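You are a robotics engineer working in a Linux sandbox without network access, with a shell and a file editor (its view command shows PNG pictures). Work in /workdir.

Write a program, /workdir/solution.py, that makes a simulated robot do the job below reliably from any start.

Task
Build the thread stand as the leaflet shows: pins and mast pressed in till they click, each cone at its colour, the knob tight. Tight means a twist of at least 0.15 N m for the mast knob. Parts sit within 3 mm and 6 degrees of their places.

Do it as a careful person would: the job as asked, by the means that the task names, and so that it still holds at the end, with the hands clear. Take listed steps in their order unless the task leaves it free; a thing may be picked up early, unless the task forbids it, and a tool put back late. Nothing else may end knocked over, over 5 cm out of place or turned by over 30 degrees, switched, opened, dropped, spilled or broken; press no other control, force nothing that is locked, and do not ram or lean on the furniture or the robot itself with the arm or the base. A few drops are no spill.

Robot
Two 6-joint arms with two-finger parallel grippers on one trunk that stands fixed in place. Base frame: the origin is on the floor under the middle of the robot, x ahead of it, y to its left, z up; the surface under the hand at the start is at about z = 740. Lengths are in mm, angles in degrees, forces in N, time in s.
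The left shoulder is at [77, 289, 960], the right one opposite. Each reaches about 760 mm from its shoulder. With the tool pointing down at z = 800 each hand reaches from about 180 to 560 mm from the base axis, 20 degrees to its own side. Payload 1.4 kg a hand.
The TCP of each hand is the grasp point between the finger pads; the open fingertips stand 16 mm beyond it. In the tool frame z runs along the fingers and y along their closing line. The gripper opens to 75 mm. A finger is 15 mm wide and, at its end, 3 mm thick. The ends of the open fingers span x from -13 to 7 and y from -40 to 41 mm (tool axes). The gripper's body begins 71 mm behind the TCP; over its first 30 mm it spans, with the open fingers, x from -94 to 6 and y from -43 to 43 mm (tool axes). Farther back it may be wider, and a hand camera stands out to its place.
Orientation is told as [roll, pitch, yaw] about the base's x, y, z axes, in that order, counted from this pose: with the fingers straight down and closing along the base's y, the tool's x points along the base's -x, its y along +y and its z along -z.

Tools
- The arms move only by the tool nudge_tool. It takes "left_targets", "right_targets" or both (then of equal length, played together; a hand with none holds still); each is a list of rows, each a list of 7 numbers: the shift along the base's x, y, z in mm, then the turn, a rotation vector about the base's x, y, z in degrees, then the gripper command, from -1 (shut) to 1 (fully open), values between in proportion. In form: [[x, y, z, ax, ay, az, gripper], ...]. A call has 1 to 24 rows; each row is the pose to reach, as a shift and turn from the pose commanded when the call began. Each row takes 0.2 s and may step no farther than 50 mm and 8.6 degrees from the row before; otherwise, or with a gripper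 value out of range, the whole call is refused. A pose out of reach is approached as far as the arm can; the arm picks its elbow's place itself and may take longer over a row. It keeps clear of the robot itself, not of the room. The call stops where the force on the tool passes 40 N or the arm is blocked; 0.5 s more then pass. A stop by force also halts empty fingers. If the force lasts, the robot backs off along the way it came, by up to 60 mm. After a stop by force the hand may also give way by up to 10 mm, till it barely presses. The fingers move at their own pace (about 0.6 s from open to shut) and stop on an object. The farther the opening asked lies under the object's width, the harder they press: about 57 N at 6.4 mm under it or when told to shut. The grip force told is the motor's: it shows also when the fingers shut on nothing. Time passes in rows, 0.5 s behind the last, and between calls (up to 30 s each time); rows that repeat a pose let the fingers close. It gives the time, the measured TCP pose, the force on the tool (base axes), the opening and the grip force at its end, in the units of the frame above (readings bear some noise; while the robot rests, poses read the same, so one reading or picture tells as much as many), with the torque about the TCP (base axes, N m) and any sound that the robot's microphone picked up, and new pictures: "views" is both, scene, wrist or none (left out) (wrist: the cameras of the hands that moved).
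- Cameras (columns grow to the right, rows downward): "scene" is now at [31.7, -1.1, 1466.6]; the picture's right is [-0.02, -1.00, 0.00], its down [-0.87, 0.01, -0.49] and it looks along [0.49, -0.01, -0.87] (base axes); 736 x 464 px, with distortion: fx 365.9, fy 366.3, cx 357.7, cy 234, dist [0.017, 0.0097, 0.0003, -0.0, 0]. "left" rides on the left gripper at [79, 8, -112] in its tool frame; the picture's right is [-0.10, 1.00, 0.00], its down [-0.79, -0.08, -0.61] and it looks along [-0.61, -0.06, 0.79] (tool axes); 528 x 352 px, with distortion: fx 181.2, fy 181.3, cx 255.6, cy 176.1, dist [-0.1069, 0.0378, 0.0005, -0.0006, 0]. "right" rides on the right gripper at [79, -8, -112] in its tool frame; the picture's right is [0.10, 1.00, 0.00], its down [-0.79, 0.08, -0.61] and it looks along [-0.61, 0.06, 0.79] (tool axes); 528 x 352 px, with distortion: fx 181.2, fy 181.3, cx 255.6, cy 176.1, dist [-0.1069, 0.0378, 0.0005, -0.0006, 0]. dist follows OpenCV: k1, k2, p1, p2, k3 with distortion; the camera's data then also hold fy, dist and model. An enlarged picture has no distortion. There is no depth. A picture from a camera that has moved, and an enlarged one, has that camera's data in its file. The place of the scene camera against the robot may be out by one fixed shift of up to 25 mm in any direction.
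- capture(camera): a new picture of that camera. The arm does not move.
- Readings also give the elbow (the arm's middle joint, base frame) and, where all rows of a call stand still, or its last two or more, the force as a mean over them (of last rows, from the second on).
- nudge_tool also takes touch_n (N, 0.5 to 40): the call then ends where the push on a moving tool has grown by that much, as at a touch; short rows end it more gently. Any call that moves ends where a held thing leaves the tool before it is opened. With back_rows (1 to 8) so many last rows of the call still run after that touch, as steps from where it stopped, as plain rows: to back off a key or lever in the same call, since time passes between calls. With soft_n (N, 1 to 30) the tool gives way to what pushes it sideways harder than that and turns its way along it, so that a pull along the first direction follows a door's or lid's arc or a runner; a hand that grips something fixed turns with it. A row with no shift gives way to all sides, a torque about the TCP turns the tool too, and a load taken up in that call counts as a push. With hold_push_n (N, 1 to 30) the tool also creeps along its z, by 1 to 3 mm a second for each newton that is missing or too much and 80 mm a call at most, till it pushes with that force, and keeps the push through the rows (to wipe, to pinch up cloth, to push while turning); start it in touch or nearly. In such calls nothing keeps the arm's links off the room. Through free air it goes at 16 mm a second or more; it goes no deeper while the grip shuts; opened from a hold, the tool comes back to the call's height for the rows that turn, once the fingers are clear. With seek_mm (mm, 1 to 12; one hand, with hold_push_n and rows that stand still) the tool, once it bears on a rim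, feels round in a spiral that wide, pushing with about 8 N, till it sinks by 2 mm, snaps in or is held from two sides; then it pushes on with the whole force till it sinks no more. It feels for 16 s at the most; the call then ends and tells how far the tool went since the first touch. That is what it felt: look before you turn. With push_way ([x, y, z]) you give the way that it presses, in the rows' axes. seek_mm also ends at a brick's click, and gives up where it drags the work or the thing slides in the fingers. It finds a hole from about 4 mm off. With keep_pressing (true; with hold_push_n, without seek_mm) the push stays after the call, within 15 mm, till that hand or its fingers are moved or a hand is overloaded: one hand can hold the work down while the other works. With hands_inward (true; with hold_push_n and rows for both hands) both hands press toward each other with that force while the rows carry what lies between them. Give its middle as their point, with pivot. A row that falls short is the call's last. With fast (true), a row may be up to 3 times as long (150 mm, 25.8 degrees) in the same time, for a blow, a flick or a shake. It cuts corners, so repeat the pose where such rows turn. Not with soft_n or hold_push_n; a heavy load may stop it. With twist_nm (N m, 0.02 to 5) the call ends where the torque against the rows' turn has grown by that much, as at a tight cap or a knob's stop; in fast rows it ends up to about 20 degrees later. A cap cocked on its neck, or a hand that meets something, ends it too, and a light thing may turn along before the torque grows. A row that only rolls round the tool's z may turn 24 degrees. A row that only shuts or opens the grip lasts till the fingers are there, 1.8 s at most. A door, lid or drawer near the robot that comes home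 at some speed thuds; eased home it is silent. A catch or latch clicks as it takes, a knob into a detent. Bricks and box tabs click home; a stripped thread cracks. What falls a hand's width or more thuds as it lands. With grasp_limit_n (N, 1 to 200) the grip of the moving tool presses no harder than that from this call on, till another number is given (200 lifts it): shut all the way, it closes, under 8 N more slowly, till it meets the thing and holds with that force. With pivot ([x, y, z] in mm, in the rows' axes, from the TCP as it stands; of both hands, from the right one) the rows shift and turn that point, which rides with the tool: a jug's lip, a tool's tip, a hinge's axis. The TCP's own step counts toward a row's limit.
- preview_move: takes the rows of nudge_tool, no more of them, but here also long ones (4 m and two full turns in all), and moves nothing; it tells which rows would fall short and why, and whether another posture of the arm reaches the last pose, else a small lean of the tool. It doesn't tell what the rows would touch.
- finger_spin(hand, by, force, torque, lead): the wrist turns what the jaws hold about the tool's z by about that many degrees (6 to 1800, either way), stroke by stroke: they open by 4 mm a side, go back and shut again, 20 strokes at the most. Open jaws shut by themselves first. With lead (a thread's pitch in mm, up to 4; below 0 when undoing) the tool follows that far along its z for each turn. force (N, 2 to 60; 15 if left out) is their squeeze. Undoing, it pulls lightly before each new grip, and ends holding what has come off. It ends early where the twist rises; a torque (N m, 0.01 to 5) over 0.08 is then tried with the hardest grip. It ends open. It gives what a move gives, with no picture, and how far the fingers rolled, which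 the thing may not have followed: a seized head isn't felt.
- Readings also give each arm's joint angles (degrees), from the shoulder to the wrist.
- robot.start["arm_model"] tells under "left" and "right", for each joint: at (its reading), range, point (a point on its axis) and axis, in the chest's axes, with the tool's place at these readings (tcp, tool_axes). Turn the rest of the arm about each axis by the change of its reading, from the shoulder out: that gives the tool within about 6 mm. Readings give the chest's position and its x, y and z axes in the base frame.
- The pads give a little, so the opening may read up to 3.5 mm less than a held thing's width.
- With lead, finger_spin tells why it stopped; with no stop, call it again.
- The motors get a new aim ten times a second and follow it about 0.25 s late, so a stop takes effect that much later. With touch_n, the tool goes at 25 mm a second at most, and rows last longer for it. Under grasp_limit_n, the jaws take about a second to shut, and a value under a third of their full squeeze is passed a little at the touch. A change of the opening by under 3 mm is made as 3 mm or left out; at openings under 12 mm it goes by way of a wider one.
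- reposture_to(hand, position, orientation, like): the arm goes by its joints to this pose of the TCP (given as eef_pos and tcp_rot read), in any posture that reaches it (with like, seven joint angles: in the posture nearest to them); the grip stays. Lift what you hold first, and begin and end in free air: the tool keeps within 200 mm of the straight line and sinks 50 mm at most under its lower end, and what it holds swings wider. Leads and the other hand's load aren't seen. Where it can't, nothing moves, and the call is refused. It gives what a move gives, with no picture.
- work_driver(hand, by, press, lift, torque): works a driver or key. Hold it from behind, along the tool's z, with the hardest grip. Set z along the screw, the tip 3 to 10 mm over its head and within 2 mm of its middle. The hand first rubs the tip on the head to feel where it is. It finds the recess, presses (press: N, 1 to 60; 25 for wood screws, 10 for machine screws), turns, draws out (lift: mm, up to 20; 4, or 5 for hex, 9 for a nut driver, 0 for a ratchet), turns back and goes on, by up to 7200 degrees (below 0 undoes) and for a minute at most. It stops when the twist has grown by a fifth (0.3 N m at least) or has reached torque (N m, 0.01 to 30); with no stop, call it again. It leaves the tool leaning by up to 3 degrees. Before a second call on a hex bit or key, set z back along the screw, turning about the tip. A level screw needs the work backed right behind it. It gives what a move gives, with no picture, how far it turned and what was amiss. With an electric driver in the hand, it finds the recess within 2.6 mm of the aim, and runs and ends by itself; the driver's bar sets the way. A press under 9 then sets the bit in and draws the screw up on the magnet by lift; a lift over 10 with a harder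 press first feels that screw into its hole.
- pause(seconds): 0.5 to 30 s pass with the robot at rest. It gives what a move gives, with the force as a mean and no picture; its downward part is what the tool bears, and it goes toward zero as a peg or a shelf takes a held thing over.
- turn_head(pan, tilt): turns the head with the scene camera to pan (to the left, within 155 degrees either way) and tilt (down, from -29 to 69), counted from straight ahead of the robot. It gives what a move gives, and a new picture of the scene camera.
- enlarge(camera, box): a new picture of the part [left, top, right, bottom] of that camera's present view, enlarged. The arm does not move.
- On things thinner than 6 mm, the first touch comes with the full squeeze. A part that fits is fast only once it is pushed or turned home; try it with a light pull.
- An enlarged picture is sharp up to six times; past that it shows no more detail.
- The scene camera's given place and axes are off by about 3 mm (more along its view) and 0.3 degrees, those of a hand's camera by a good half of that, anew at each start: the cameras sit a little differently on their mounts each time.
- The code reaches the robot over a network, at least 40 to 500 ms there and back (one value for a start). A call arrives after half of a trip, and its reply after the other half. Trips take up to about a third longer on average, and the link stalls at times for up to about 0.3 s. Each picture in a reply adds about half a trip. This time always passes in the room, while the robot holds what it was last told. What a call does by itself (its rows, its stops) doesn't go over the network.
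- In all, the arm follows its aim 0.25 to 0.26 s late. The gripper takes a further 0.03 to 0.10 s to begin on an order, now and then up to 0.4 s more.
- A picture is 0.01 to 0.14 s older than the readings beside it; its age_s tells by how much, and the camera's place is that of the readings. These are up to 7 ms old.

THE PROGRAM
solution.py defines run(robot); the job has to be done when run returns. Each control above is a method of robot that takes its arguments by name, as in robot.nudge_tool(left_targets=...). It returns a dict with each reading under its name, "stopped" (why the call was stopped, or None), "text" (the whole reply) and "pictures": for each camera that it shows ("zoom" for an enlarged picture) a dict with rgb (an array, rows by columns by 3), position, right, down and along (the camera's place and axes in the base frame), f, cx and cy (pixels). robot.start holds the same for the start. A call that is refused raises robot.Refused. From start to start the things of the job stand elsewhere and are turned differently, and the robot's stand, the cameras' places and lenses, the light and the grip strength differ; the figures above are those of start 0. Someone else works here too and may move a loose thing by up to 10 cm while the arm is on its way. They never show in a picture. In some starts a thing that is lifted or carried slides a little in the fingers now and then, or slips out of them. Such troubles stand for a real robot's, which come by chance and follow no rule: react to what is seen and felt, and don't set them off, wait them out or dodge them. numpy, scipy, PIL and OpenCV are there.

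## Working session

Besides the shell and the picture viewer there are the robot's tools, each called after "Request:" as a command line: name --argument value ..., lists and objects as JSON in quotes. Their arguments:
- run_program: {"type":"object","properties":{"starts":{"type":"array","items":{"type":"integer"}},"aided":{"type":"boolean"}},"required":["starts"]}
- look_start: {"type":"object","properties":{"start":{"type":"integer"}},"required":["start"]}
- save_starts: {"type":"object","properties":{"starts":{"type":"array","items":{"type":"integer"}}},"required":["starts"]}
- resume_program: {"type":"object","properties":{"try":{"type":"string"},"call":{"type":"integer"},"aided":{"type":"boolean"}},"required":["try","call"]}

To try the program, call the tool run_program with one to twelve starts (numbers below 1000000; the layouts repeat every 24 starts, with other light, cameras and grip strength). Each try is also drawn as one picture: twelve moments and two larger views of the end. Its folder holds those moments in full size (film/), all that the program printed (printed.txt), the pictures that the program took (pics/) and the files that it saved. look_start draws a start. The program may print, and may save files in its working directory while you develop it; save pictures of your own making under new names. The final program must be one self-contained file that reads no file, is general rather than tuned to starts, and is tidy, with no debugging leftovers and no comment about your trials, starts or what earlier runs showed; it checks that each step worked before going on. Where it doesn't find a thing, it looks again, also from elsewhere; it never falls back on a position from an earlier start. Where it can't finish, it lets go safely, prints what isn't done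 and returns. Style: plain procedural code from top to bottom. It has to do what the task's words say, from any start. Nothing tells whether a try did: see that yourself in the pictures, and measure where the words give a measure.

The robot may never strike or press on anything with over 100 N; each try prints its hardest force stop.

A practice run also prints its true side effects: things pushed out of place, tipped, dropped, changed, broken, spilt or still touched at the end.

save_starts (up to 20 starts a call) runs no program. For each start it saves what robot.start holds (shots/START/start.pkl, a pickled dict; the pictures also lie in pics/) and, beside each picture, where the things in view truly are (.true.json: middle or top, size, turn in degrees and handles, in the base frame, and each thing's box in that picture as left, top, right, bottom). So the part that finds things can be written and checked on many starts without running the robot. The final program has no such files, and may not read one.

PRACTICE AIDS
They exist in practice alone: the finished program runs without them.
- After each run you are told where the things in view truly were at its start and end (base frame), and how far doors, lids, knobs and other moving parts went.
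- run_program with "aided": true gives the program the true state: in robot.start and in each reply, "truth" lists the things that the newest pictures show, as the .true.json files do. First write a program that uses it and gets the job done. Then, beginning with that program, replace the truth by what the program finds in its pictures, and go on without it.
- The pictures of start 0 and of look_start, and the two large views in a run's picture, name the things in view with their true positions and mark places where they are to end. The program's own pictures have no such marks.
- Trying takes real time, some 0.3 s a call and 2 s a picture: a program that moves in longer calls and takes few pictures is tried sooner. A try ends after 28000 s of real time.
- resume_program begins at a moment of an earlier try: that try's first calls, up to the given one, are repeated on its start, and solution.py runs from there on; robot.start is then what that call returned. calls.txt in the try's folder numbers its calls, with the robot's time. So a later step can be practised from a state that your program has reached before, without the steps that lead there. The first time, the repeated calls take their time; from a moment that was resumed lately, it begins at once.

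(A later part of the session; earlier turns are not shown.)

```bash
cd /workdir/dev; cat src/60_parts.py
```

```text
# ---------------------------------------------------------------- finding the parts

# Hue, saturation and brightness, each from .. to, where the mat counts as a grey of .25.
TINTS = {
    'yellow': ((38, 62, .68, 1, .15, 9), (42, 62, .45, 1, .15, 9), (56, 80, .33, 1, .7, 9)),
    'green': ((90, 150, .24, 1, .1, 9),), 'red': ((-18, 13, .4, 1, .12, 9),), 'blue': ((200, 240, .24, 1, .12, 9),),
    'knob': ((12, 33, .66, 1, .22, 9), (8, 24, .8, 1, .1, 9), (12, 38, .66, 1, .6, 9),
             (12, 33, .6, 1, .6, 9), (12, 29, .5, 1, .4, 9)),
    'bar': ((138, 195, .11, .5, .1, 9),), 'disc': ((-40, 320, 0, .17, .37, .72),),
    'holder': ((-40, 320, 0, .27, .31, 9),), 'pin': ((-40, 320, 0, .62, .08, .75),),
    'mast': ((-40, 320, 0, .62, .08, .75),), 'rack': ((26, 46, .3, .75, .16, 9),),
    'block': ((26, 46, .3, .75, .16, 9),), 'leaflet': ((-40, 320, 0, .22, .42, 9),),
    'mirror': ((-40, 320, 0, .62, .08, 9),),
}

# The ways in which a thing can rest, as turns from upright.
STANDING, HEADSTAND = (0, 0, 0), (180, 0, 0)
RESTS = {
    'pin': (STANDING, (0, 90, 0)), 'disc': (STANDING,), 'holder': (STANDING, (0, 98.2, 0), HEADSTAND),
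    'cone': (STANDING, (0, 95.3, 0)), 'mast': (STANDING, (0, 90, 0), (69.28, 69.28, 69.28)), 'bar': (STANDING,),
    'knob': (STANDING, (0, 46.5, 0), (0, 90, 0), HEADSTAND), 'rack': (STANDING,), 'block': (STANDING,),
    'leaflet': ((0, 30, 0),),
}
STEEL = ('pin', 'mast')
FIXTURES = ('leaflet', 'rack', 'block')
PROPS = (('disc', 'pedestal', 0), ('bar', 'trestle', -90), ('bar', 'trestle', 90))  # what lies under a part, and where
PEDESTAL, SOCKET = 8., 12.
PIN_TOP = DECK - SOCKET + height_of('pin')
FAIR = .42  # the least share of a thing's outline that lies on edges where it truly is
SURE = .68  # the least score of a sure find


def tint_of(thing):
    """Steel that lies may mirror a lamp."""
    lying = thing['kind'] in STEEL and thing['pose'] is not None and not is_upright(thing)
    return 'mirror' if lying else thing.get('colour', thing['kind'])


def on_mat(points, margin=0.):
    x, y, _ = np.moveaxis((points - S['base'][0]) @ S['base'][1], -1, 0)
    return (np.abs(x + 70.15) < 174.15 - margin) & (np.abs(y) < 374 - margin)


def ground(points, width=0.):
    """The height of what a thing of that half width would rest on at points: the base, the mat or the table."""
    x, y, _ = np.moveaxis((points - S['base'][0]) @ S['base'][1], -1, 0)
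    on_deck = (np.abs(x + 9.5) < 45.5) & (np.abs(y) < 158)
    return np.where(on_deck, DECK, np.where(on_mat(points, -width), MAT, TABLE))


def fixture(kind):
    return next(thing for thing in S['fixed'] if thing['kind'] == kind)


def resting_pose(kind, axes, spot):
    """The pose of a thing with its middle over a spot and its lowest point as high as that."""
    middle = axes[:, 2] * height_of(kind) / 2
    return spot - [middle[0], middle[1], (hull_points(kind) @ axes[2]).min()], axes


def is_upright(thing):
    return thing['pose'][1][2, 2] > .9


def sample(image, view, points):
    pixels = project(view, points).astype(np.float32).reshape(-1, points.shape[-2], 2)
    values = [cv2.remap(image, pixels[k:k + 30000], None, cv2.INTER_LINEAR) for k in range(0, len(pixels), 30000)]
    return np.concatenate(values).reshape(points.shape[:-1] + image.shape[2:])


def balance(view):
    """Takes the mat's colour as this camera's grey."""
    spots = np.array([on_base(x, y, MAT - DECK)[0] for x in range(-230, 100, 15) for y in range(-360, 361, 15)])
    spots = spots[in_view(view, spots)]
    spots = spots[~hidden(view, spots)]
    if len(spots) > 60:
        S['grey'][view['camera']] = np.median(sample(view['image'], view, spots), 0)


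def tint_map(view, tint):
    if 'hsv' not in view:
        view['even'] = (view['image'] * .25 / S['grey'][view['camera']]).astype(np.float32)
        view['hsv'] = cv2.cvtColor(view['even'], cv2.COLOR_RGB2HSV)
        view['hsv'][..., 0] = (view['hsv'][..., 0] + 40) % 360 - 40
    masks = [cv2.inRange(view['hsv'], np.float32(limits[::2]), np.float32(limits[1::2])) for limits in TINTS[tint]]
    return (np.max(masks, 0) > 0).astype(np.float32)


def silhouette(thing, eye, count):
    """Points round a thing as it shows from a place, the way out of it at each, and which lie on a cone's card."""
    points = hull_of(thing)
    sight = unit(middle_of(thing) - eye)
    local = (points - eye) @ swing(-UP, sight)
    flat = -1000 * local[:, :2] / local[:, 2:]
    ring = cv2.convexHull(flat.astype(np.float32), returnPoints=False).ravel()
    ring = np.r_[ring, ring[0]]
    way = np.r_[0, np.cumsum(np.linalg.norm(np.diff(flat[ring], axis=0), axis=1))]
    at = np.interp((np.arange(count) + .5) / count * way[-1], way, np.arange(len(ring)))
    start, end = points[ring[at.astype(int)]], points[ring[at.astype(int) + 1]]
    rim = start + (at % 1)[:, None] * (end - start)
    out = np.cross(end - start, sight)
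    out *= (np.sign(((rim - middle_of(thing)) * out).sum(1)) / np.linalg.norm(out, axis=1))[:, None]
    heights = (rim - thing['pose'][0]) @ thing['pose'][1][:, 2]
    return rim, out, (thing['kind'] == 'cone') & ((heights < 3) | (heights > 76))


def likeness(view, tinted, kind, rim, out, card, step):
    """How well each point of a silhouette fits: the thing's tint inside, and something else outside."""
    inner, outer = sample(tinted, view, rim - 1.3 * step * out), sample(tinted, view, rim + step * out)
    change = sample(view['even'], view, rim - step * out) - sample(view['even'], view, rim + step * out)
    edge = np.minimum(np.linalg.norm(change, axis=-1) / .12, 1)
    if kind in STEEL:
        return inner * edge
    return np.where(card, edge * (1 - outer) * inner.mean(-1, keepdims=True) ** .5,
                    inner * (.2 + .5 * edge + .3 * (1 - outer)))


def ends_agree(view, thing):
    """Whether the end that a cone or the knob shows looks as it should: that tells which way it stands."""
    eye = (view['pose'][0] - thing['pose'][0]) @ thing['pose'][1]
    top, height = eye[2] > 0, height_of(thing['kind'])

    def ring(image, z, radius):
        return sample(image, view, placed(ring_edge(z * UP, radius, 12), thing['pose'])[:, :3]).mean()

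    if thing['kind'] not in ('cone', 'knob') or abs(unit(eye)[2]) < .25:
        return 1.
    if thing['kind'] == 'knob':
        return float(top == (ring(view['image'], height * top, 1) > .75 * ring(view['image'], height * top, 5.5)))
    tinted = tint_map(view, tint_of(thing))
    shares = (ring(tinted, 75, 14), 1 - ring(tinted, height, 3)) if top else (1 - ring(tinted, 0, 18), 1 - ring(tinted, 0, 7))
    return float(np.minimum(1.6 * np.array(shares), 1).mean())


def evidence(view, thing):
    """How well a view bears a thing's pose out, from 0 to 1; None where too little of it shows."""
    rim, out, card = silhouette(thing, view['pose'][0], 60)
    keep = in_view(view, rim, 3)
    keep[keep] = ~hidden(view, rim[keep] - 1.5 * out[keep], [thing])
    if keep.sum() < 16:
        return None
    step = max(1.2, 1.3 * length(middle_of(thing) - view['pose'][0]) / view['f'])
    tinted = tint_map(view, tint_of(thing))
    return float(likeness(view, tinted, thing['kind'], rim[keep], out[keep], card[keep], step).mean())


def fit_thing(thing, views, spread, reach, frame=None, plays=()):
    """Fits a thing's pose to views; plays are the covariances of the cameras' places, if these are not exact.

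    The spread is that of its place and turn, in the room's axes or in a frame; reach is that of the search in mm.
    Returns the pose and the share of its outline that lies on edges.
    """
    kind, pose = thing['kind'], thing['pose']
    (middle, axes), axis = frame or (middle_of(thing), EYE3), pose[1][:, 2]
    scale = min(length(middle_of(thing) - view['pose'][0]) / view['f'] for view in views)

    def outcome(x):
        angles = axes @ x[3:6]
        turned = turn(angles - (angles @ axis) * axis * is_round(kind))
        return middle + axes @ x[:3] + turned @ (pose[0] - middle), turned @ pose[1]

    def scenes(x):
        shifts = np.r_[x[6:], 0, 0, 0].reshape(-1, 3)
        return [(view, placed(edges, outcome(x)), shifted(view['pose'], shift))
                for view, edges, shift in zip(views, models, shifts)]

    prior = block_diag(np.diag(np.square(spread)), *plays)
    x, share = None, 0.
    for reaches in (np.geomspace(max(reach / scale, 2.5), 2.5, 5), (2.5, 1.5)):
        now = thing if x is None else dict(thing, pose=outcome(x))
        models = [outline(now, view['pose'][0], max(1.5, 2 * scale, size_of(kind) / 20)) for view in views]
        models = [edges[visible(view, placed(edges, now['pose']), [thing])] for view, edges in zip(views, models)]
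        x, _, share, _ = fit_edges(scenes, prior, reaches, x)
    return outcome(x), share


def contrasts(view, points, across):
    """How plainly a view shows an edge at points, from 0 to 1; middling where it does not show them."""
    inner, outer = sample(view['image'], view, points - across), sample(view['image'], view, points + across)
    contrast = np.linalg.norm(inner - outer, axis=-1) / (.04 + .1 * np.linalg.norm(inner + outer, axis=-1))
    shown = in_view(view, points) & (sample(view['blocked'], view, points) == 0)
    return np.where(shown, np.minimum(contrast, 1), .4)


def edge_scores(view, thing, slides):
    """How well a thing's outline lies on edges of a view, for each of many shifts."""
    edges = placed(outline(thing, view['pose'][0], max(2.5, size_of(thing['kind']) / 15)), thing['pose'])
    across = edge_normals(view, edges)[1] @ view['pose'][1][:, :2].T
    return contrasts(view, edges[:, :3] + slides[:, None], across).mean(1)


def foot_score(view, thing):
    """How plainly a view shows a pin or the mast to end at its foot and not above it, from 0 to 1."""
    rim, out, _ = silhouette(thing, view['pose'][0], 240)
    axis = thing['pose'][1][:, 2]
    foot = out @ axis < .75 * (out @ axis).min()
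    if not in_view(view, rim[foot]).all() or thing['pose'][0][2] < ground(thing['pose'][0]):
        return 0.
    if hidden(view, rim[foot], [thing]).mean() > .5:
        return .85
    heights = np.r_[0, np.arange(5, 18, 1.5)]
    steps = np.median(contrasts(view, rim[foot] + heights[:, None, None] * axis, out[foot]), 1)
    return min(2.5 * steps[0], 1.) * min(1.5 - steps[1:].max(), 1.)


def refit(thing, views, plays, starts, slides, spread, frame=None):
    """Fits a thing that may be well off its pose, from the best of some starts with all of the slides.

    Takes the fit on as its pose if enough of its outline lies on edges of the first view; returns that share.
    A pin or mast in a hand, whose frame is then given, has to show its foot, as its long sides fit anywhere.
    """
    before, hull = thing['pose'], hull_of(thing)

    def drawback(poses):
        moved = hull_points(thing['kind'])[::3] @ poses[1].T + poses[0][..., None, :] - hull[::3]
        moved = np.linalg.norm(moved, axis=-1).mean(-1)
        return .1 * np.tanh(moved / 5) + .003 * moved

    def credit(pose):
        return foot_score(views[0], dict(thing, pose=pose)) if frame and thing['kind'] in STEEL else 1.

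    trials = []
    for start in starts:
        scores = sum(weight * edge_scores(view, dict(thing, pose=start), slides) for view, weight in zip(views, (.75, .25)))
        scores = scores * credit(start) - drawback(shifted(start, slides))
        for _ in slides[:3]:
            best = slides[scores.argmax()]
            trials.append((scores.max(), shifted(start, best)))
            scores[np.linalg.norm(slides - best, axis=1) < 3.5] = -1
    fits = []
    for thing['pose'] in [before] + [pose for _, pose in sorted(trials, key=lambda trial: -trial[0])[:5]]:
        fits.append(fit_thing(thing, views, spread, 2.5, frame, plays))
    note('refit', fits, before, [credit(fit[0]) for fit in fits])  #DEV
    thing['pose'] = max(fits, key=lambda fit: fit[1] * credit(fit[0]) - drawback(fit[0]))[0]
    share = fit_thing(thing, views[:1], (.4, .4, .4, .2, .2, .2), 0, None, plays[:1])[1] * credit(thing['pose'])
    if share < FAIR:
        thing['pose'] = before
    return share


def resting_spread(thing, shift):
    turns = not (is_round(thing['kind']) and abs(thing['pose'][1][2, 2]) > .9)
    return np.array([shift, shift, .2, .3, .3, 60 * shift / size_of(thing['kind']) if turns else .1])


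def uncovered(view, things):
    """Marks the pixels that show none of some things."""
    mask = np.ones(view['rgb'].shape[:2], np.float32)
    for thing in things:
        if thing['pose'] is not None and in_view(view, hull_of(thing), -200).all():
            cv2.fillConvexPoly(mask, cv2.convexHull(project(view, hull_of(thing)).round().astype(np.int32)), 0)
    return mask


def resting_axes(kind, rest):
    """The ways in which a resting thing may be turned, in steps that shift its ends by a few mm."""
    if kind == 'leaflet':
        yaws = np.arange(-24, 25, 2.)
    elif kind in FIXTURES or (is_round(kind) and rest in (STANDING, HEADSTAND)):
        yaws = [0.]
    else:
        span = np.ptp(hull_points(kind) @ turn(rest).T, axis=0)[:2].max()
        yaws = np.arange(0, 180 if rest == STANDING else 360, min(480 / span, 15))
    return [S['base'][1] @ about_z(yaw) @ turn(rest) for yaw in yaws]


def sockets(kind):
    """Where the foot of a pin or of the mast can be while it stands: in its holder or in the base."""
    stand = fixture('rack' if kind == 'pin' else 'block')['pose']
    spots = [on_base(0, y, z)[0] for y in (PIN_HOLES if kind == 'pin' else (0,)) for z in (-SOCKET, 5 - SOCKET)]
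    if stand is not None:
        spots += [stand[0] + y * stand[1][:, 1] for y in (np.arange(-75, 76) if kind == 'pin' else (0,))]
    return np.array(spots)


def is_propped(thing, spots):
    """At which spots a thing rests on little blocks: the discs and the bar do so where they are at first."""
    if thing['kind'] not in ('disc', 'bar') or not thing['handled']:
        return on_mat(spots) * (thing['kind'] in ('disc', 'bar'))
    firsts = [part['first'][0] for part in S['parts'] if part['kind'] == thing['kind'] and part['first'] is not None]
    return (np.linalg.norm((spots[:, None] - np.reshape(firsts, (-1, 3)))[..., :2], axis=2) < 20).any(1)


def candidates(view, thing, rests, socketed=False):
    """The likeliest poses of a thing in a view, best first and well apart."""
    kind, eye = thing['kind'], view['pose'][0]
    pace = 7. if kind == 'leaflet' else 2.5
    free = uncovered(view, [known for known in standing_things([thing]) if known['kind'] in (*HOLDS, 'leaflet')])
    tinted = tint_map(view, tint_of(dict(thing, pose=(0, turn(rests[0]))))) * free
    blur = 1.2 * pace * view['f'] / length(S['base'][0] - eye)
    near = cv2.GaussianBlur(tinted, (0, 0), blur) + .2 * cv2.GaussianBlur(1 - free, (0, 0), blur)
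    if kind in STEEL:
        detail = np.abs(view['even'] - cv2.GaussianBlur(view['even'], (0, 0), blur)).sum(2)
        near *= cv2.GaussianBlur(detail, (0, 0), blur) > .03
    x, y = np.meshgrid(np.arange(-340, 300, pace), np.arange(-560, 560, pace))
    grid = np.stack([x.ravel(), y.ravel(), 0 * x.ravel()], 1) @ S['base'][1].T + S['base'][0]
    found = []
    for rest in rests:
        overhang = 0. if rest in (STANDING, HEADSTAND) else .8 * SHAPES[kind][0][3]
        grid[:, 2] = TABLE if kind == 'leaflet' else ground(grid, overhang) + PEDESTAL * is_propped(thing, grid)
        spots = grid[grid[:, 2] == MAT] if kind in ('rack', 'block') else grid
        if socketed:
            spots = sockets(kind)
        else:
            middle = middle_of(dict(kind=kind, pose=resting_pose(kind, turn(rest), np.zeros(3))))
            middles = (spots + middle * (1.6 if kind in STEEL else 1))[:, None]  # Steel mirrors the mat lower down.
            likely = novelty(thing, middles + ring_edge(0, 5, 6)[:, :3]).mean(1) > -.25 - (view is not S['overview'])
            spots = spots[likely & (sample(near, view, middles)[:, 0] > .25)]
        spots = spots[in_view(view, spots + [0, 0, 10])]
        cells = spots[:, 0] // 110 * 100 + spots[:, 1] // 110
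        for cell in np.unique(cells):
            here = spots[cells == cell]
            for axes in [S['base'][1]] if socketed else resting_axes(kind, rest):
                rim, out, card = silhouette(dict(kind=kind, pose=resting_pose(kind, axes, here.mean(0))), eye, 36)
                rims = rim + (here - here.mean(0))[:, None]
                shown = sample(free, view, rims - pace * out)
                fits = likeness(view, tinted, kind, rims, out, card, .8 * pace) + novelty(thing, rims - .6 * pace * out)
                scores = (fits * shown).sum(1) / (.7 * shown + .3).sum(1)
                for _ in range(3 if kind == 'pin' else 1):
                    best = scores.argmax()
                    found.append((scores[best], rest, resting_pose(kind, axes, here[best])))
                    scores[np.linalg.norm(here - here[best], axis=1) < 20] = 0
    chosen = []
    for score, rest, pose in sorted(found, key=lambda entry: -entry[0]):
        if score > .3 and not any(rest == r and length(pose[0] - p[0]) < 15 for r, p in chosen):
            chosen.append((rest, pose))
    return [pose for _, pose in chosen[:6]]


def perches(view, thing):
    """The likeliest poses of a cone that hangs askew on one of the pins."""
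    poses = []
    for y, yaw, tilt, depth in itertools.product(PIN_HOLES, range(0, 360, 20), (15, 27, 39), (20, 30, 42)):
        axes = about_z(yaw) @ turn([0, tilt, 0])
        poses.append((on_base(0, y, PIN_TOP - DECK)[0] - axes @ [-tilt / 3, 0, depth], axes))
    return sorted(poses, key=lambda pose: -(evidence(view, dict(thing, pose=pose)) or 0))[:3]


def tumbles(view, thing):
    """The likeliest poses of a round thing that shows about where its pose has it, but leans on something."""
    kind, (eye, across) = thing['kind'], view['pose']
    ray, trials = middle_of(thing) - eye, []
    slides = np.array(list(itertools.product(np.linspace(-.25, .25, 7) * size_of(kind), repeat=2))) @ across[:, :2].T
    for yaw, tilt in itertools.product(range(0, 360, 15), range(12, 91 if kind == 'disc' else 180, 13)):
        trial = dict(thing, pose=resting_pose(kind, about_z(yaw) @ turn([0, tilt, 0]), np.zeros(3)))
        middle, lowest = middle_of(trial), min(hull_of(trial), key=lambda point: point[2])
        spots = [eye + ray * (level + middle[2] - eye[2]) / ray[2] - middle for level in (DECK, MAT, TABLE)]
        trial['pose'] = shifted(trial['pose'], next(spot for spot in spots if ground(spot + lowest) > spot[2] - 1))
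        scores = edge_scores(view, trial, slides)
        trial['pose'] = shifted(trial['pose'], slides[scores.argmax()])
        trials.append((scores.max() + (evidence(view, trial) or 0) + .3 * ends_agree(view, trial), trial['pose']))
    return [pose for _, pose in sorted(trials, key=lambda trial: -trial[0])[:4]]


def novelty(thing, points):
    """What speaks for a handled thing being at each of some points: the overview has to show a change there."""
    view = S['overview']
    return sample(view['news'], view, points) * in_view(view, points) if thing['handled'] else np.zeros(points.shape[:-1])


def score_fit(view, thing, spread, reach):
    """Fits a thing to a view; returns how sure the find is, from 0 to about 1, and the share that lies on edges."""
    thing['pose'], share = fit_thing(thing, [view], spread, reach)
    seen = evidence(view, thing) or 0
    if seen and thing['kind'] not in STEEL:
        seen = max(seen, share - .25)
    elif seen and not is_upright(thing):
        seen = (seen + share) / 2
    rim, out, _ = silhouette(thing, S['overview']['pose'][0], 36)
    news = novelty(thing, rim - 1.5 * out) * ~hidden(S['overview'], rim - 1.5 * out, [thing, fixture('leaflet')])
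    return seen + .4 * (share - .8) - .4 * (1 - ends_agree(view, thing)) + news.mean(), share


def fit_ends(view, thing):
    """A lying pin or mast fits its long sides anywhere along them and either way round, so its ends have to decide.

    Returns how plainly they show.
    """
    kind, middle, axis = thing['kind'], middle_of(thing), thing['pose'][1][:, 2]
    (_, low, high, *_), fits = SHAPES[kind][1], []
    spot = np.r_[middle[:2], hull_of(thing)[:, 2].min()]
    slides = np.arange(-24, 24, .5)[:, None] * axis
    for way, rest in itertools.product((axis, -axis), RESTS[kind][1:]):
        thing['pose'] = resting_pose(kind, about_z(heading(way)) @ turn(rest), spot)
        thing['pose'] = fit_thing(thing, [view], resting_spread(thing, 2.), 4.)[0]
        edges = outline(thing, view['pose'][0], 1.)
        ends = placed(edges[(edges[:, 2] < low + .1) | (edges[:, 2] > high - .1)], thing['pose'])
        across = .6 * edge_normals(view, ends)[1] @ view['pose'][1][:, :2].T
        scores = contrasts(view, ends[:, :3] + slides[:, None], across).mean(1)
        thing['pose'] = shifted(thing['pose'], slides[scores.argmax()])
        thing['pose'], share = fit_thing(thing, [view], resting_spread(thing, 1.), 1.)
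        fits.append((scores.max(), share, thing['pose']))
        note('ends', scores.max(), share, middle_of(thing) - S['base'][0], way, rest)  #DEV
    plainness, _, thing['pose'] = max(fits, key=lambda fit: fit[0] + fit[1])
    return plainness


def search(view, thing, rests, socketed=False):
    """Looks for a thing all over a view; returns how sure the find is, and its pose.

    A part that fits badly as it would rest on a level may lean on the edge of something,
    and one that has been dropped may lean any way.
    """
    kind, finds = thing['kind'], [(0., 0., None)]
    for thing['pose'] in candidates(view, thing, rests, socketed):
        fixed = kind in FIXTURES or (kind in STEEL and is_upright(thing))
        play = 8. if kind == 'leaflet' else .6 if socketed else 3.
        score, share = score_fit(view, thing, resting_spread(thing, play), 1.4 * play + 1)
        if tint_of(thing) == 'mirror' and score > .3:
            ends = fit_ends(view, thing)
            score, share = score_fit(view, thing, resting_spread(thing, 1.), 1.)
            score += min(ends, .5) - .35
        finds.append((score, share, thing['pose']))
        note('candidate', thing, [(score, thing['pose'])], share)  #DEV
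        if not fixed and tint_of(thing) != 'mirror' and .3 < score and share < .55:
            level = thing['pose']
            for step in ((0, 0, 0, 0, 0, 0), *(np.r_[0, 0, 4, way * np.cross(UP, level[1][:, 2])] for way in (-7, 7))):
                thing['pose'] = displaced(level, np.array(step, float))
                score, share = score_fit(view, thing, (3, 3, 3, 6, 6, 6), 6.)
                finds.append((score - .08, share, thing['pose']))
    score, share, thing['pose'] = max(finds, key=lambda entry: entry[0])
    if thing['handled'] and kind in ('disc', 'holder', 'cone', 'knob') and (score < SURE or share < .65):
        odd = tumbles(view, thing) if score > .2 else []
        for thing['pose'] in odd + (perches(view, thing) if kind == 'cone' else []):
            score, share = [score_fit(view, thing, (5, 5, 3, 8, 8, 8), size_of(kind) * k) for k in (.24, .14, .06)][-1]
            finds.append((score - .08, share, thing['pose']))
            note('odd', score, share, middle_of(thing) - S['base'][0], thing['pose'][1][:, 2])  #DEV
    score, _, pose = max(finds, key=lambda entry: entry[0])
    return (score, pose) if score > .5 else (0., None)
```

```bash
cd /workdir/dev; cat src/50_base.py src/70_plan.py
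```

```text
# ---------------------------------------------------------------- the base, and the hands' true places

COLOURS = {'yellow': (.85, .68, .12), 'green': (.2, .58, .28), 'red': (.75, .13, .13), 'blue': (.13, .3, .72)}
CREAM = np.array([.88, .84, .68])


def base_edges(colours=None):
    """The edges of the base and of the mat under it, from the top of the mast's hole."""
    edges = [box_edges(-55, 36, -158, 158, 0, 7, -GREY), box_edges(-5.3, 5.3, -7.3, 7.3, 0, 4, GREY),
             box_edges(-244.3, 104, -374, 374, MAT - DECK, 14, (.7, .3, 0))]
    for k, y in enumerate(PIN_HOLES):
        step = unit(CREAM - COLOURS[colours[k]]) * .6 if colours else (0, 0, 0)
        edges += [box_edges(-50.1, -33.1, y - 17, y + 17, .45, 5, step), ring_edge(np.array([0, y, 0]), 4.3, 8, GREY)]
    return np.vstack(edges)


def on_base(x=0., y=0., z=0.):
    return compose(S['base'], (np.array([x, y, z]), EYE3))


def plan_view(view, height, x_range, y_range, scale):
    """The view laid flat on a level: rows run along x, columns along y."""
    x, y = np.meshgrid(np.arange(*x_range, scale), np.arange(*y_range, scale), indexing='ij')
    pixels = project(view, np.stack([x, y, 0 * x + height], -1)).astype(np.float32)
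    return cv2.remap(view['image'], pixels[..., 0], pixels[..., 1], cv2.INTER_LINEAR)


def spot_base(view):
    """The rough pose of the base: a long pale board on a dark ground."""
    flat = plan_view(view, DECK, (150, 850), (-550, 550), 3.) @ GREY.astype(np.float32)
    x, y = np.meshgrid(np.arange(-40, 41) * 3., np.arange(-70, 71) * 3., indexing='ij')
    best = (-1, None)
    for yaw in np.arange(-24, 25, 3):
        u, v, _ = np.moveaxis(np.stack([x, y, 0 * x], -1) @ about_z(yaw), -1, 0)
        pattern = ((u > -58) & (u < 36) & (np.abs(v) < 158)).astype(np.float32)
        for hole in PIN_HOLES:
            pattern[(u > -50) & (u < -33) & (np.abs(v - hole) < 17)] = .5
        mask = ((u > -100) & (u < 80) & (np.abs(v) < 195)).astype(np.float32)
        match = np.nan_to_num(cv2.matchTemplate(flat, pattern, cv2.TM_CCOEFF_NORMED, mask=mask), posinf=0)
        _, score, _, (column, row) = cv2.minMaxLoc(match)
        if score > best[0]:
            best = (score, (np.array([150 + 3. * (row + 40), -550 + 3. * (column + 70), DECK]), about_z(yaw)))
    return best[1] if best[0] > .55 else None


def fit_base(views, spread, reaches, colours=None):
    """Fits the base's place and turn, and the head camera's height and lean."""
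    model, base, error = base_edges(colours), S['base'], S['head_error']
    shown = [model[in_view(view, placed(model, base)[:, :3])] for view in views]

    def outcome(x):
        return (base[0] + [x[0], x[1], 0], about_z(x[2]) @ base[1]), error + [0, 0, x[3], x[4], x[5], 0]

    def scenes(x):
        pose, head = outcome(x)
        return [(view, placed(edges, pose), displaced(camera_pose(view), head)) for view, edges in zip(views, shown)]

    x, _, share, _ = fit_edges(scenes, np.diag(np.square(spread)), reaches)
    S['base'], S['head_error'] = outcome(x)
    for view in views:
        view['pose'] = displaced(camera_pose(view), S['head_error'])
    return share


def colour_at(view, point):
    u, v = np.round(project(view, point)).astype(int)
    return view['image'][max(v - 2, 0):v + 3, max(u - 2, 0):u + 3].reshape(-1, 3).mean(0)


def read_labels(view):
    """The colour of the label before each pin hole."""
    seen = [unit(colour_at(view, on_base(-41.5, y)[0])) for y in PIN_HOLES]
    return max(itertools.permutations(COLOURS),
               key=lambda order: sum(colour @ unit(np.array(COLOURS[name])) for colour, name in zip(seen, order)))


def find_base():
    for pan, tilt in ((-3, 57), (-3, 48), (15, 57), (-20, 57)):
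        S['head'] = S['robot'].turn_head(pan=pan, tilt=tilt)['pictures']['scene']
        S['head_error'] = np.zeros(6)
        view = enlarged('scene')
        S['base'] = spot_base(view)
        if S['base'] is None:
            continue
        fit_base([view], (10, 10, 3, 15, .1, .1), (7, 5, 4, 3, 2, 2))
        near = close_up('scene', [on_base(x, y)[0] for x in (-60, 40) for y in (-160, 160)], 15)
        S['labels'] = read_labels(near)
        if fit_base([near, view], (5, 5, 1, 8, .25, .25), (6, 4, 3, 2, 1.5), S['labels']) > .6:
            S['marks'] = placed(base_edges(S['labels']), S['base'])
            S['fixed'] += [dict(kind='mat', pose=on_base(-70, 0, TABLE - DECK))]
            S['fixed'] += [dict(kind=kind, pose=on_base(-9.5, 0, MAT - DECK)) for kind in ('cleats', 'base')]
            return
    raise Trouble('the base is not to be seen')


def find_mount(hand, views):
    """Finds where a hand's camera truly sits, by the open fingers in one more picture added to the views."""
    arm = S[hand]
    picture = send(hand, [arm['command']], views='wrist')['pictures'][hand]
    told = compose(inverse(reading(hand)), camera_pose(picture))
    gap = np.array([0, opening(hand) / 2, 0])
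    edges = np.vstack([line_edge((start + gap) * side, (end + gap) * side, (0, out * side[1], 0), 1.5, GREY)
                       for start, end, out in FINGER_OUTLINE for side in ((1, 1, 1), (1, -1, 1))])
    views.append(close_up(hand, placed(edges, tool(hand))[:, :3], 8))
    shift, _, share, _ = fit_edges(lambda x: [(view, edges, shifted(told, x)) for view in views],
                                   2.25 * EYE3, (12, 9, 6, 4, 2.5, 1.5))
    note('say', 'mount', hand, told[0], shift, share)  #DEV
    arm['mount'] = shifted(told, shift * (share > .5))


def rough_turn(view, edges, limit):
    """The turn of a hand camera, by up to limit, that lays the edges best on its picture."""
    soft = cv2.GaussianBlur(view['image'], (0, 0), 2)
    across, down = cv2.Sobel(soft, -1, 1, 0) / 8, cv2.Sobel(soft, -1, 0, 1) / 8
    corner = np.array(soft.shape[1::-1]) - 1
    swings = np.linspace(-limit, limit, 7 + 2 * int(.6 * limit))
    best = (-np.inf, None)
    for angles in itertools.product(swings, swings, np.linspace(-.4, .4, 5) * limit):
        step = np.r_[0, 0, 0, view['pose'][1] @ angles]
        pixels, normals = edge_normals(view, edges, displaced(view['pose'], step))
        inside = ((pixels > 0) & (pixels < corner)).all(1)
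        u, v = np.round(pixels[inside]).astype(int).T
        slopes = across[v, u] * normals[inside, :1] + down[v, u] * normals[inside, 1:]
        score = np.tanh((slopes * edges[inside, 9:]).sum(1) / .03).sum()
        if score > best[0]:
            best = (score, step)
    return best[1]


def marks_in(view):
    """The edges of the mat, the base and the steel parts that are fast in it, as far as a view shows them."""
    marks = [S['marks'][visible(view, S['marks'])]]
    for thing in S['parts']:
        if thing['kind'] in STEEL and thing['done']:
            edges = placed(outline(thing, view['pose'][0], 4.), thing['pose'])
            marks.append(edges[visible(view, edges, [thing])])
    return np.vstack(marks)


def fit_camera(view, pose, prior):
    """Fits the pose of a hand camera to the marks; returns its step, the information on it and the share that fits."""
    spread, start, reaches, needed = np.sqrt(np.trace(prior[3:, 3:])), np.zeros(6), (4, 2.5, 1.5), 25
    view['pose'] = pose
    if spread > 1:
        rough = S['marks'][in_view(view, S['marks'][:, :3])][::2] if spread > 3 else marks_in(view)
        start = rough_turn(view, rough, min(3 * spread, 15))
        reaches, needed = (10, 8, 6, 4, 3, 2, 1.5), 120 if spread > 3 else 40
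    view['pose'] = displaced(pose, start)
    edges = marks_in(view)
    step, told, share, count = fit_edges(lambda x: [(view, edges, displaced(pose, x))], prior, reaches, start)
    note('locate', view, edges, spread, step, share, count)  #DEV
    return step, told, share * (count >= needed)


def locate(hand, loaded=False):
    """Corrects a hand's errors by the marks in its camera's picture; returns the view.

    Where the marks are not near where they should be, or under a load, it allows for the arm's slack.
    """
    arm, read = S[hand], reading(hand)
    view = enlarged(hand)
    if arm['checked_at'] is not None:
        gone = difference(read, arm['checked_at'])
        keep = np.r_[np.ones(15), np.full(6, .9 * np.exp(-length(gone[:3]) / 120 - length(gone[3:]) / 25))]
        arm['errors'] = arm['errors'] * keep
        arm['doubt'] = arm['doubt'] * np.outer(keep, keep) + np.diag((1 - keep ** 2) * ERROR_SPREAD ** 2)
    arm['checked_at'] = read
    pose = compose(tool(hand), arm['mount'])
    _, slope = jacobian(lambda e: difference(compose(true_of(hand, read, e), arm['mount']), pose),
                        arm['errors'], .01)
    errors, best = arm['errors'], .5
    for doubt in (arm['doubt'], arm['doubt'] + np.diag(SLACK ** 2))[loaded:]:
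        prior = slope @ doubt @ slope.T
        step, told, share = fit_camera(view, pose, prior)
        if share > best + .05:
            best, gain = share, doubt @ slope.T @ np.linalg.inv(prior)
            arm['errors'] = errors + gain @ step
            arm['doubt'] = doubt - gain @ (prior - np.linalg.inv(np.linalg.inv(prior) + told)) @ gain.T
        if share > .85:
            break
    view.update(pose=compose(tool(hand), arm['mount']), located=best > .5)
    note('located', view)  #DEV
    return view


def head_view(points, margin):
    """A close-up of the head camera, lined up with the marks of the base in it."""
    view = close_up('scene', points, margin)
    edges = S['marks'][visible(view, S['marks'])]
    shift, _, share, count = fit_edges(lambda x: [(view, edges, shifted(view['pose'], x))], np.diag([.5, .5, .01]), (4, 2.5, 1.5))
    note('say', 'head', shift, share, count)  #DEV
    view['pose'] = shifted(view['pose'], shift * (share > .6))
    return view


# ---------------------------------------------------------------- planning

# Points of the pads (x and z in the tool's axes), from their middle to the corners of their tip.
PADS = ((-2.5, 2), (-2.5, 7), (-2.5, 11), (1.5, 12.7), (-6, 12.7), (2.6, 13.6))

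# Where a thing may be taken: how far along its y, how high, from which side, and what that costs.
HOLDS = {
    'pin': ((0, 60, 0, 0), (0, 48, 0, .5), (0, 70, 0, .5)),
    'disc': ((0, 2.4, 0, 0), (0, 3.6, 0, 1), (0, 4.8, 0, 3)),
    'holder': ((0, 14, 0, 0), (0, 21, 0, 1)),
    'cone': ((0, 50, 0, 0), (0, 38, 0, 1), (0, 64, 0, .5), (0, 22, 0, 3)),
    'mast': tuple((0, z, yaw, cost) for z, cost in ((110, 0), (80, .5), (138, .5)) for yaw in (0, 90)),
    'bar': tuple((y, 4, 90, abs(y) / 40) for y in (-120, -90, -60, -30, 0)),
    'knob': ((0, 11.5, 0, 0),),
}
PAD_COSTS = {
    'pin': (0, .7, 2, 5, 5, 7), 'disc': (0, 0, 0, 1.5, 1.5), 'holder': (0, 0, .7, 3, 3), 'cone': (0, .7, 2, 5, 5),
    'mast': (0, .7, 2, 5, 5, 7), 'bar': (0, 0, 1, 4, 4), 'knob': (0, 0, .5, 2, 2),
}
LOW_THINGS = ('mat', 'cleats', 'base', 'pedestal', 'trestle', 'disc')
SPARE = 7.
CORNERWISE = 24.
HOP = 6.


@functools.cache
def grasps(kind):
    """All ways to hold a thing: the tool's poses in the thing's axes, the widths and the costs.

    The hand's camera should see the knob from the side, and the middle of the bar past the hand.
    A holder that lies may also be taken by its ends.
    """
    poses, widths, costs = [], [], []
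    form, low, high, a, b = next(piece for piece in SHAPES[kind] if piece[2] > HOLDS[kind][0][1])
    tilts = np.arange(-60, 61, 5.) if kind in ('disc', 'bar') else np.arange(-150, 160, 7.5)
    skews = (0, -CORNERWISE, CORNERWISE) if kind == 'bar' else (0,)
    for (y, z, yaw, cost), tilt, skew in itertools.product(HOLDS[kind], tilts, skews):
        for (x, depth), extra in zip(PADS, PAD_COSTS[kind]):
            axes = turn([0, skew, 0]) @ leaning(yaw, tilt)
            poses.append(([0, y, z] - axes @ [x, 0, depth], axes))
            widths.append(2 * (np.interp(z - 8, (low, high), (a, b)) if form == 'round' else a if yaw else b))
            costs.append(cost + extra + 8 * bool(skew) + (6 * (kind == 'knob') + 12 * (y < -80)) * (tilt < 0))
    for side, (x, depth) in itertools.product((-90, 90), PADS[:3]) if kind == 'holder' else ():
        axes = turn([side, 0, 0])
        poses.append((height_of(kind) / 2 * UP - axes @ [x, 0, depth], axes))
        widths.append(height_of(kind))
        costs.append(2 + depth / 10)
    return stacked(poses), np.array(widths), np.array(costs)


def twins(kind, pose):
    """The poses that look like a pose."""
    turns = np.array([about_z(yaw) for yaw in range(0, 360, 15 if is_round(kind) else 180)])
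    return compose(pose, (np.zeros((len(turns), 3)), turns))


def way_out(thing, pose):
    """How far a thing has to be lifted from a pose till it is free."""
    holes = np.array([on_base(0, y)[0] for y in PIN_HOLES])
    if thing['kind'] in STEEL and pose[1][2, 2] > .9:
        top = DECK if ground(pose[0]) == DECK else MAT + height_of('rack' if thing['kind'] == 'pin' else 'block')
        return top - pose[0][2]
    if np.linalg.norm((holes - pose[0])[:, :2], axis=1).min() < SHAPES[thing['kind']][0][3] + 3:
        return PIN_TOP - pose[0][2]
    return max(0., on_base(0, 0, height_of('mast') - SOCKET)[0][2] - pose[0][2]) if pose[0][2] > PIN_TOP else 0.


def grasp_costs(hand, thing, pose, last=False, choices=None):
    """What each grasp costs with the thing at a pose, and the tool's pose for it.

    At their last place, discs and holders may slide down the last bit of their pin by themselves,
    while pins and the mast need the hand's camera to look down at their foot, past the cones.
    """
    poses, widths = choices or grasps(thing['kind'])[:2]
    drop = last * {'disc': 8., 'holder': 4.}.get(thing['kind'], 0.)
    places, axes = twins(thing['kind'], pose)
    tools = compose((places[:, None], axes[:, None]), poses)
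    costs = np.full(tools[0].shape[:2], np.inf)
    margin = reach_margin(hand, tools)
    able = (margin > 0) & (tools[1][..., 2, 2] < -.2) & (np.abs(tools[1][..., 2, 1]) < .55)
    able &= compose(tools, ((-2, 0, 15), EYE3))[0][..., 2] + drop > ground(pose[0], 20) - 12 * (ground(pose[0]) < DECK)
    chosen = tools[0][able], tools[1][able]
    if able.any():
        margin = np.minimum(margin[able], reach_margin(hand, raised(chosen, way_out(thing, pose) + 15)))
        points, radii = arm_points(hand, chosen, np.broadcast_to(widths + 2 * SPARE, able.shape)[able])
        points[..., 2] += drop
        others = standing_things([thing])
        wary = radii + np.minimum(np.linalg.norm(points[0] - points[0, 0], axis=1) / 15, 6) * (radii > 0)
        floor = np.minimum((points[..., 2] - wary).min(1) - TABLE, 10)
        floor = np.minimum(floor, gaps(points, wary, [t for t in others if t['kind'] in LOW_THINGS], 10.))
        able[able] = keep = (floor > -.3) & (margin > 0)
        points, floor, margin = points[keep], floor[keep], margin[keep]
    if able.any():
        tall, chosen = [t for t in others if t['kind'] not in LOW_THINGS], (tools[0][able], tools[1][able])
        gap = gaps(points, radii, tall, 25.)
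        for rise in range(15, 140, 15):  # The hand comes from above, past a guide bar that is on the mast.
            gap = np.minimum(gap, gaps(points + rise * UP, radii + 8, [t for t in tall if t['pose'][0][2] > pose[0][2] + 100], 25.))
        own = gaps(points, radii, [dict(thing, pose=raised(pose, drop))], 4.)
        angles, steep = joints_for(hand, chosen)[0], np.degrees(np.arccos(-chosen[1][:, 2, 2]))
        cost = 5 * np.exp(-margin / 10) + 3 * np.exp(-floor / 1.5) + 12 * np.exp(-gap / 4) + 2 * np.exp(-gap / 12)
        cost += ((angles[:, 4] - 90) / 50) ** 2 + (angles[:, 5] / 100) ** 2 + ((steep - 25) / 35) ** 2
        cost += (np.maximum(angles[:, 0], 0) / 62) ** 4
        if last and thing['kind'] in STEEL:
            eyes, looks = compose(chosen, S[hand]['mount'])
            sights = np.linspace(pose[0] + 25 * UP, eyes + 25 * UP, 30, axis=1)
            cost += 6 * np.exp(-np.maximum(gaps(sights, np.zeros(30), tall, 25.), 0) / 6) * (thing['kind'] == 'mast')
            cost += (np.maximum(looks[:, 2, 2], 0) / .13) ** 2
        costs[able] = np.where((gap > 0) & (own > 2), cost, np.inf)
    best, each = costs.argmin(0), np.arange(len(widths))
    return costs[best, each], (tools[0][best, each], tools[1][best, each])


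def free_places(thing, lying):
    """Places where a thing can be put down, to be taken anew or by the other hand."""
    kind, others = thing['kind'], standing_things([thing])
    if kind == 'bar':
        return [thing['first']] * (thing['first'] is not None)
    if kind in STEEL and not lying:
        holes = [on_base(0, y, 4 - SOCKET) for y in PIN_HOLES * (kind == 'pin')]
        return [hole for hole in holes if not any(length(hole[0] - t['pose'][0]) < 15 for t in others)]
    spots = np.array([on_base(x, y, MAT - DECK)[0] for x in range(-220, 1, 12) for y in range(-216, 217, 12)])
    far = np.max([np.linalg.norm((spots - shoulder(hand))[:, :2], axis=1) for hand in HANDS], 0)
    places = []
    rests = [rest for rest in RESTS[kind] if rest not in (STANDING, HEADSTAND)]
    for yaw, rest in itertools.product(range(0, 360, 30), rests) if lying else [(0, STANDING)]:
        axes = S['base'][1] @ about_z(yaw) @ turn(rest)
        hulls = hull_of(dict(kind=kind, pose=resting_pose(kind, axes, np.zeros(3)))) + spots[:, None]
        room = gaps(hulls, np.zeros(hulls.shape[1]), [t for t in others if t['kind'] != 'mat'], 45.)
        worth = np.where((room > 12) & on_mat(hulls, 25 if lying else 8).all(1), room - far / 10, -np.inf)
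        for _ in range(2 if lying else 4):
            if np.isfinite(worth.max()):
                best = spots[worth.argmax()]
                places.append(resting_pose(kind, axes, best))
                worth[np.linalg.norm(spots - best, axis=1) < 90] = -np.inf
    return places


def plan(thing, goal, limit=np.inf):
    """The first move of the cheapest way to bring a thing to its goal, if that costs less than the limit.

    Grasps like those that have failed with the thing cost more, so that the next try differs.
    """
    kind = thing['kind']
    (spots, turns), widths, extras = grasps(kind)
    extras = np.array([extras, extras], float)
    for side, k in thing['failures']:
        apart = np.linalg.norm(spots - spots[k], axis=1) / 20 + np.linalg.norm(turns - turns[k], axis=(1, 2)) / .4
        extras[side] += 4 * np.exp(-apart)
    places = [thing['pose'], goal]
    tables = [[grasp_costs(hand, thing, thing['pose']) for hand in HANDS],
              [grasp_costs(hand, thing, goal, True) for hand in HANDS]]
    best = None
    for stage in range(2 + (kind not in ('disc', 'bar'))):
        least = sum(min(costs.min() for costs, _ in table) for table in tables[:2])
        if least + (HOP, 2 * HOP + 3, 2 * HOP + 6)[stage] >= limit:
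            break
        for place in free_places(thing, stage == 2) if stage else ():
            places.append(place)
            tables.append([grasp_costs(hand, thing, place) for hand in HANDS])
        costs = np.array([[costs for costs, _ in table] for table in tables]) + extras / 2
        moves = costs[:, None] + costs + HOP
        rest = np.where(np.arange(len(places)) == 1, 0, np.inf)
        for _ in range(3):
            rest = np.minimum(rest, (moves.min((2, 3)) + rest).min(1))
        totals = moves[0] + rest[:, None, None]
        to, side, k = np.unravel_index(totals.argmin(), totals.shape)
        if totals.min() < limit:
            limit = totals.min()
            take, give = ((tables[at][side][1][0][k], tables[at][side][1][1][k]) for at in (0, to))
            best = dict(cost=limit, thing=thing, hand=HANDS[side], choice=(side, k), width=widths[k], take=take,
                        give=give, origin=thing['pose'], place=places[to], last=to == 1)
    return best
```

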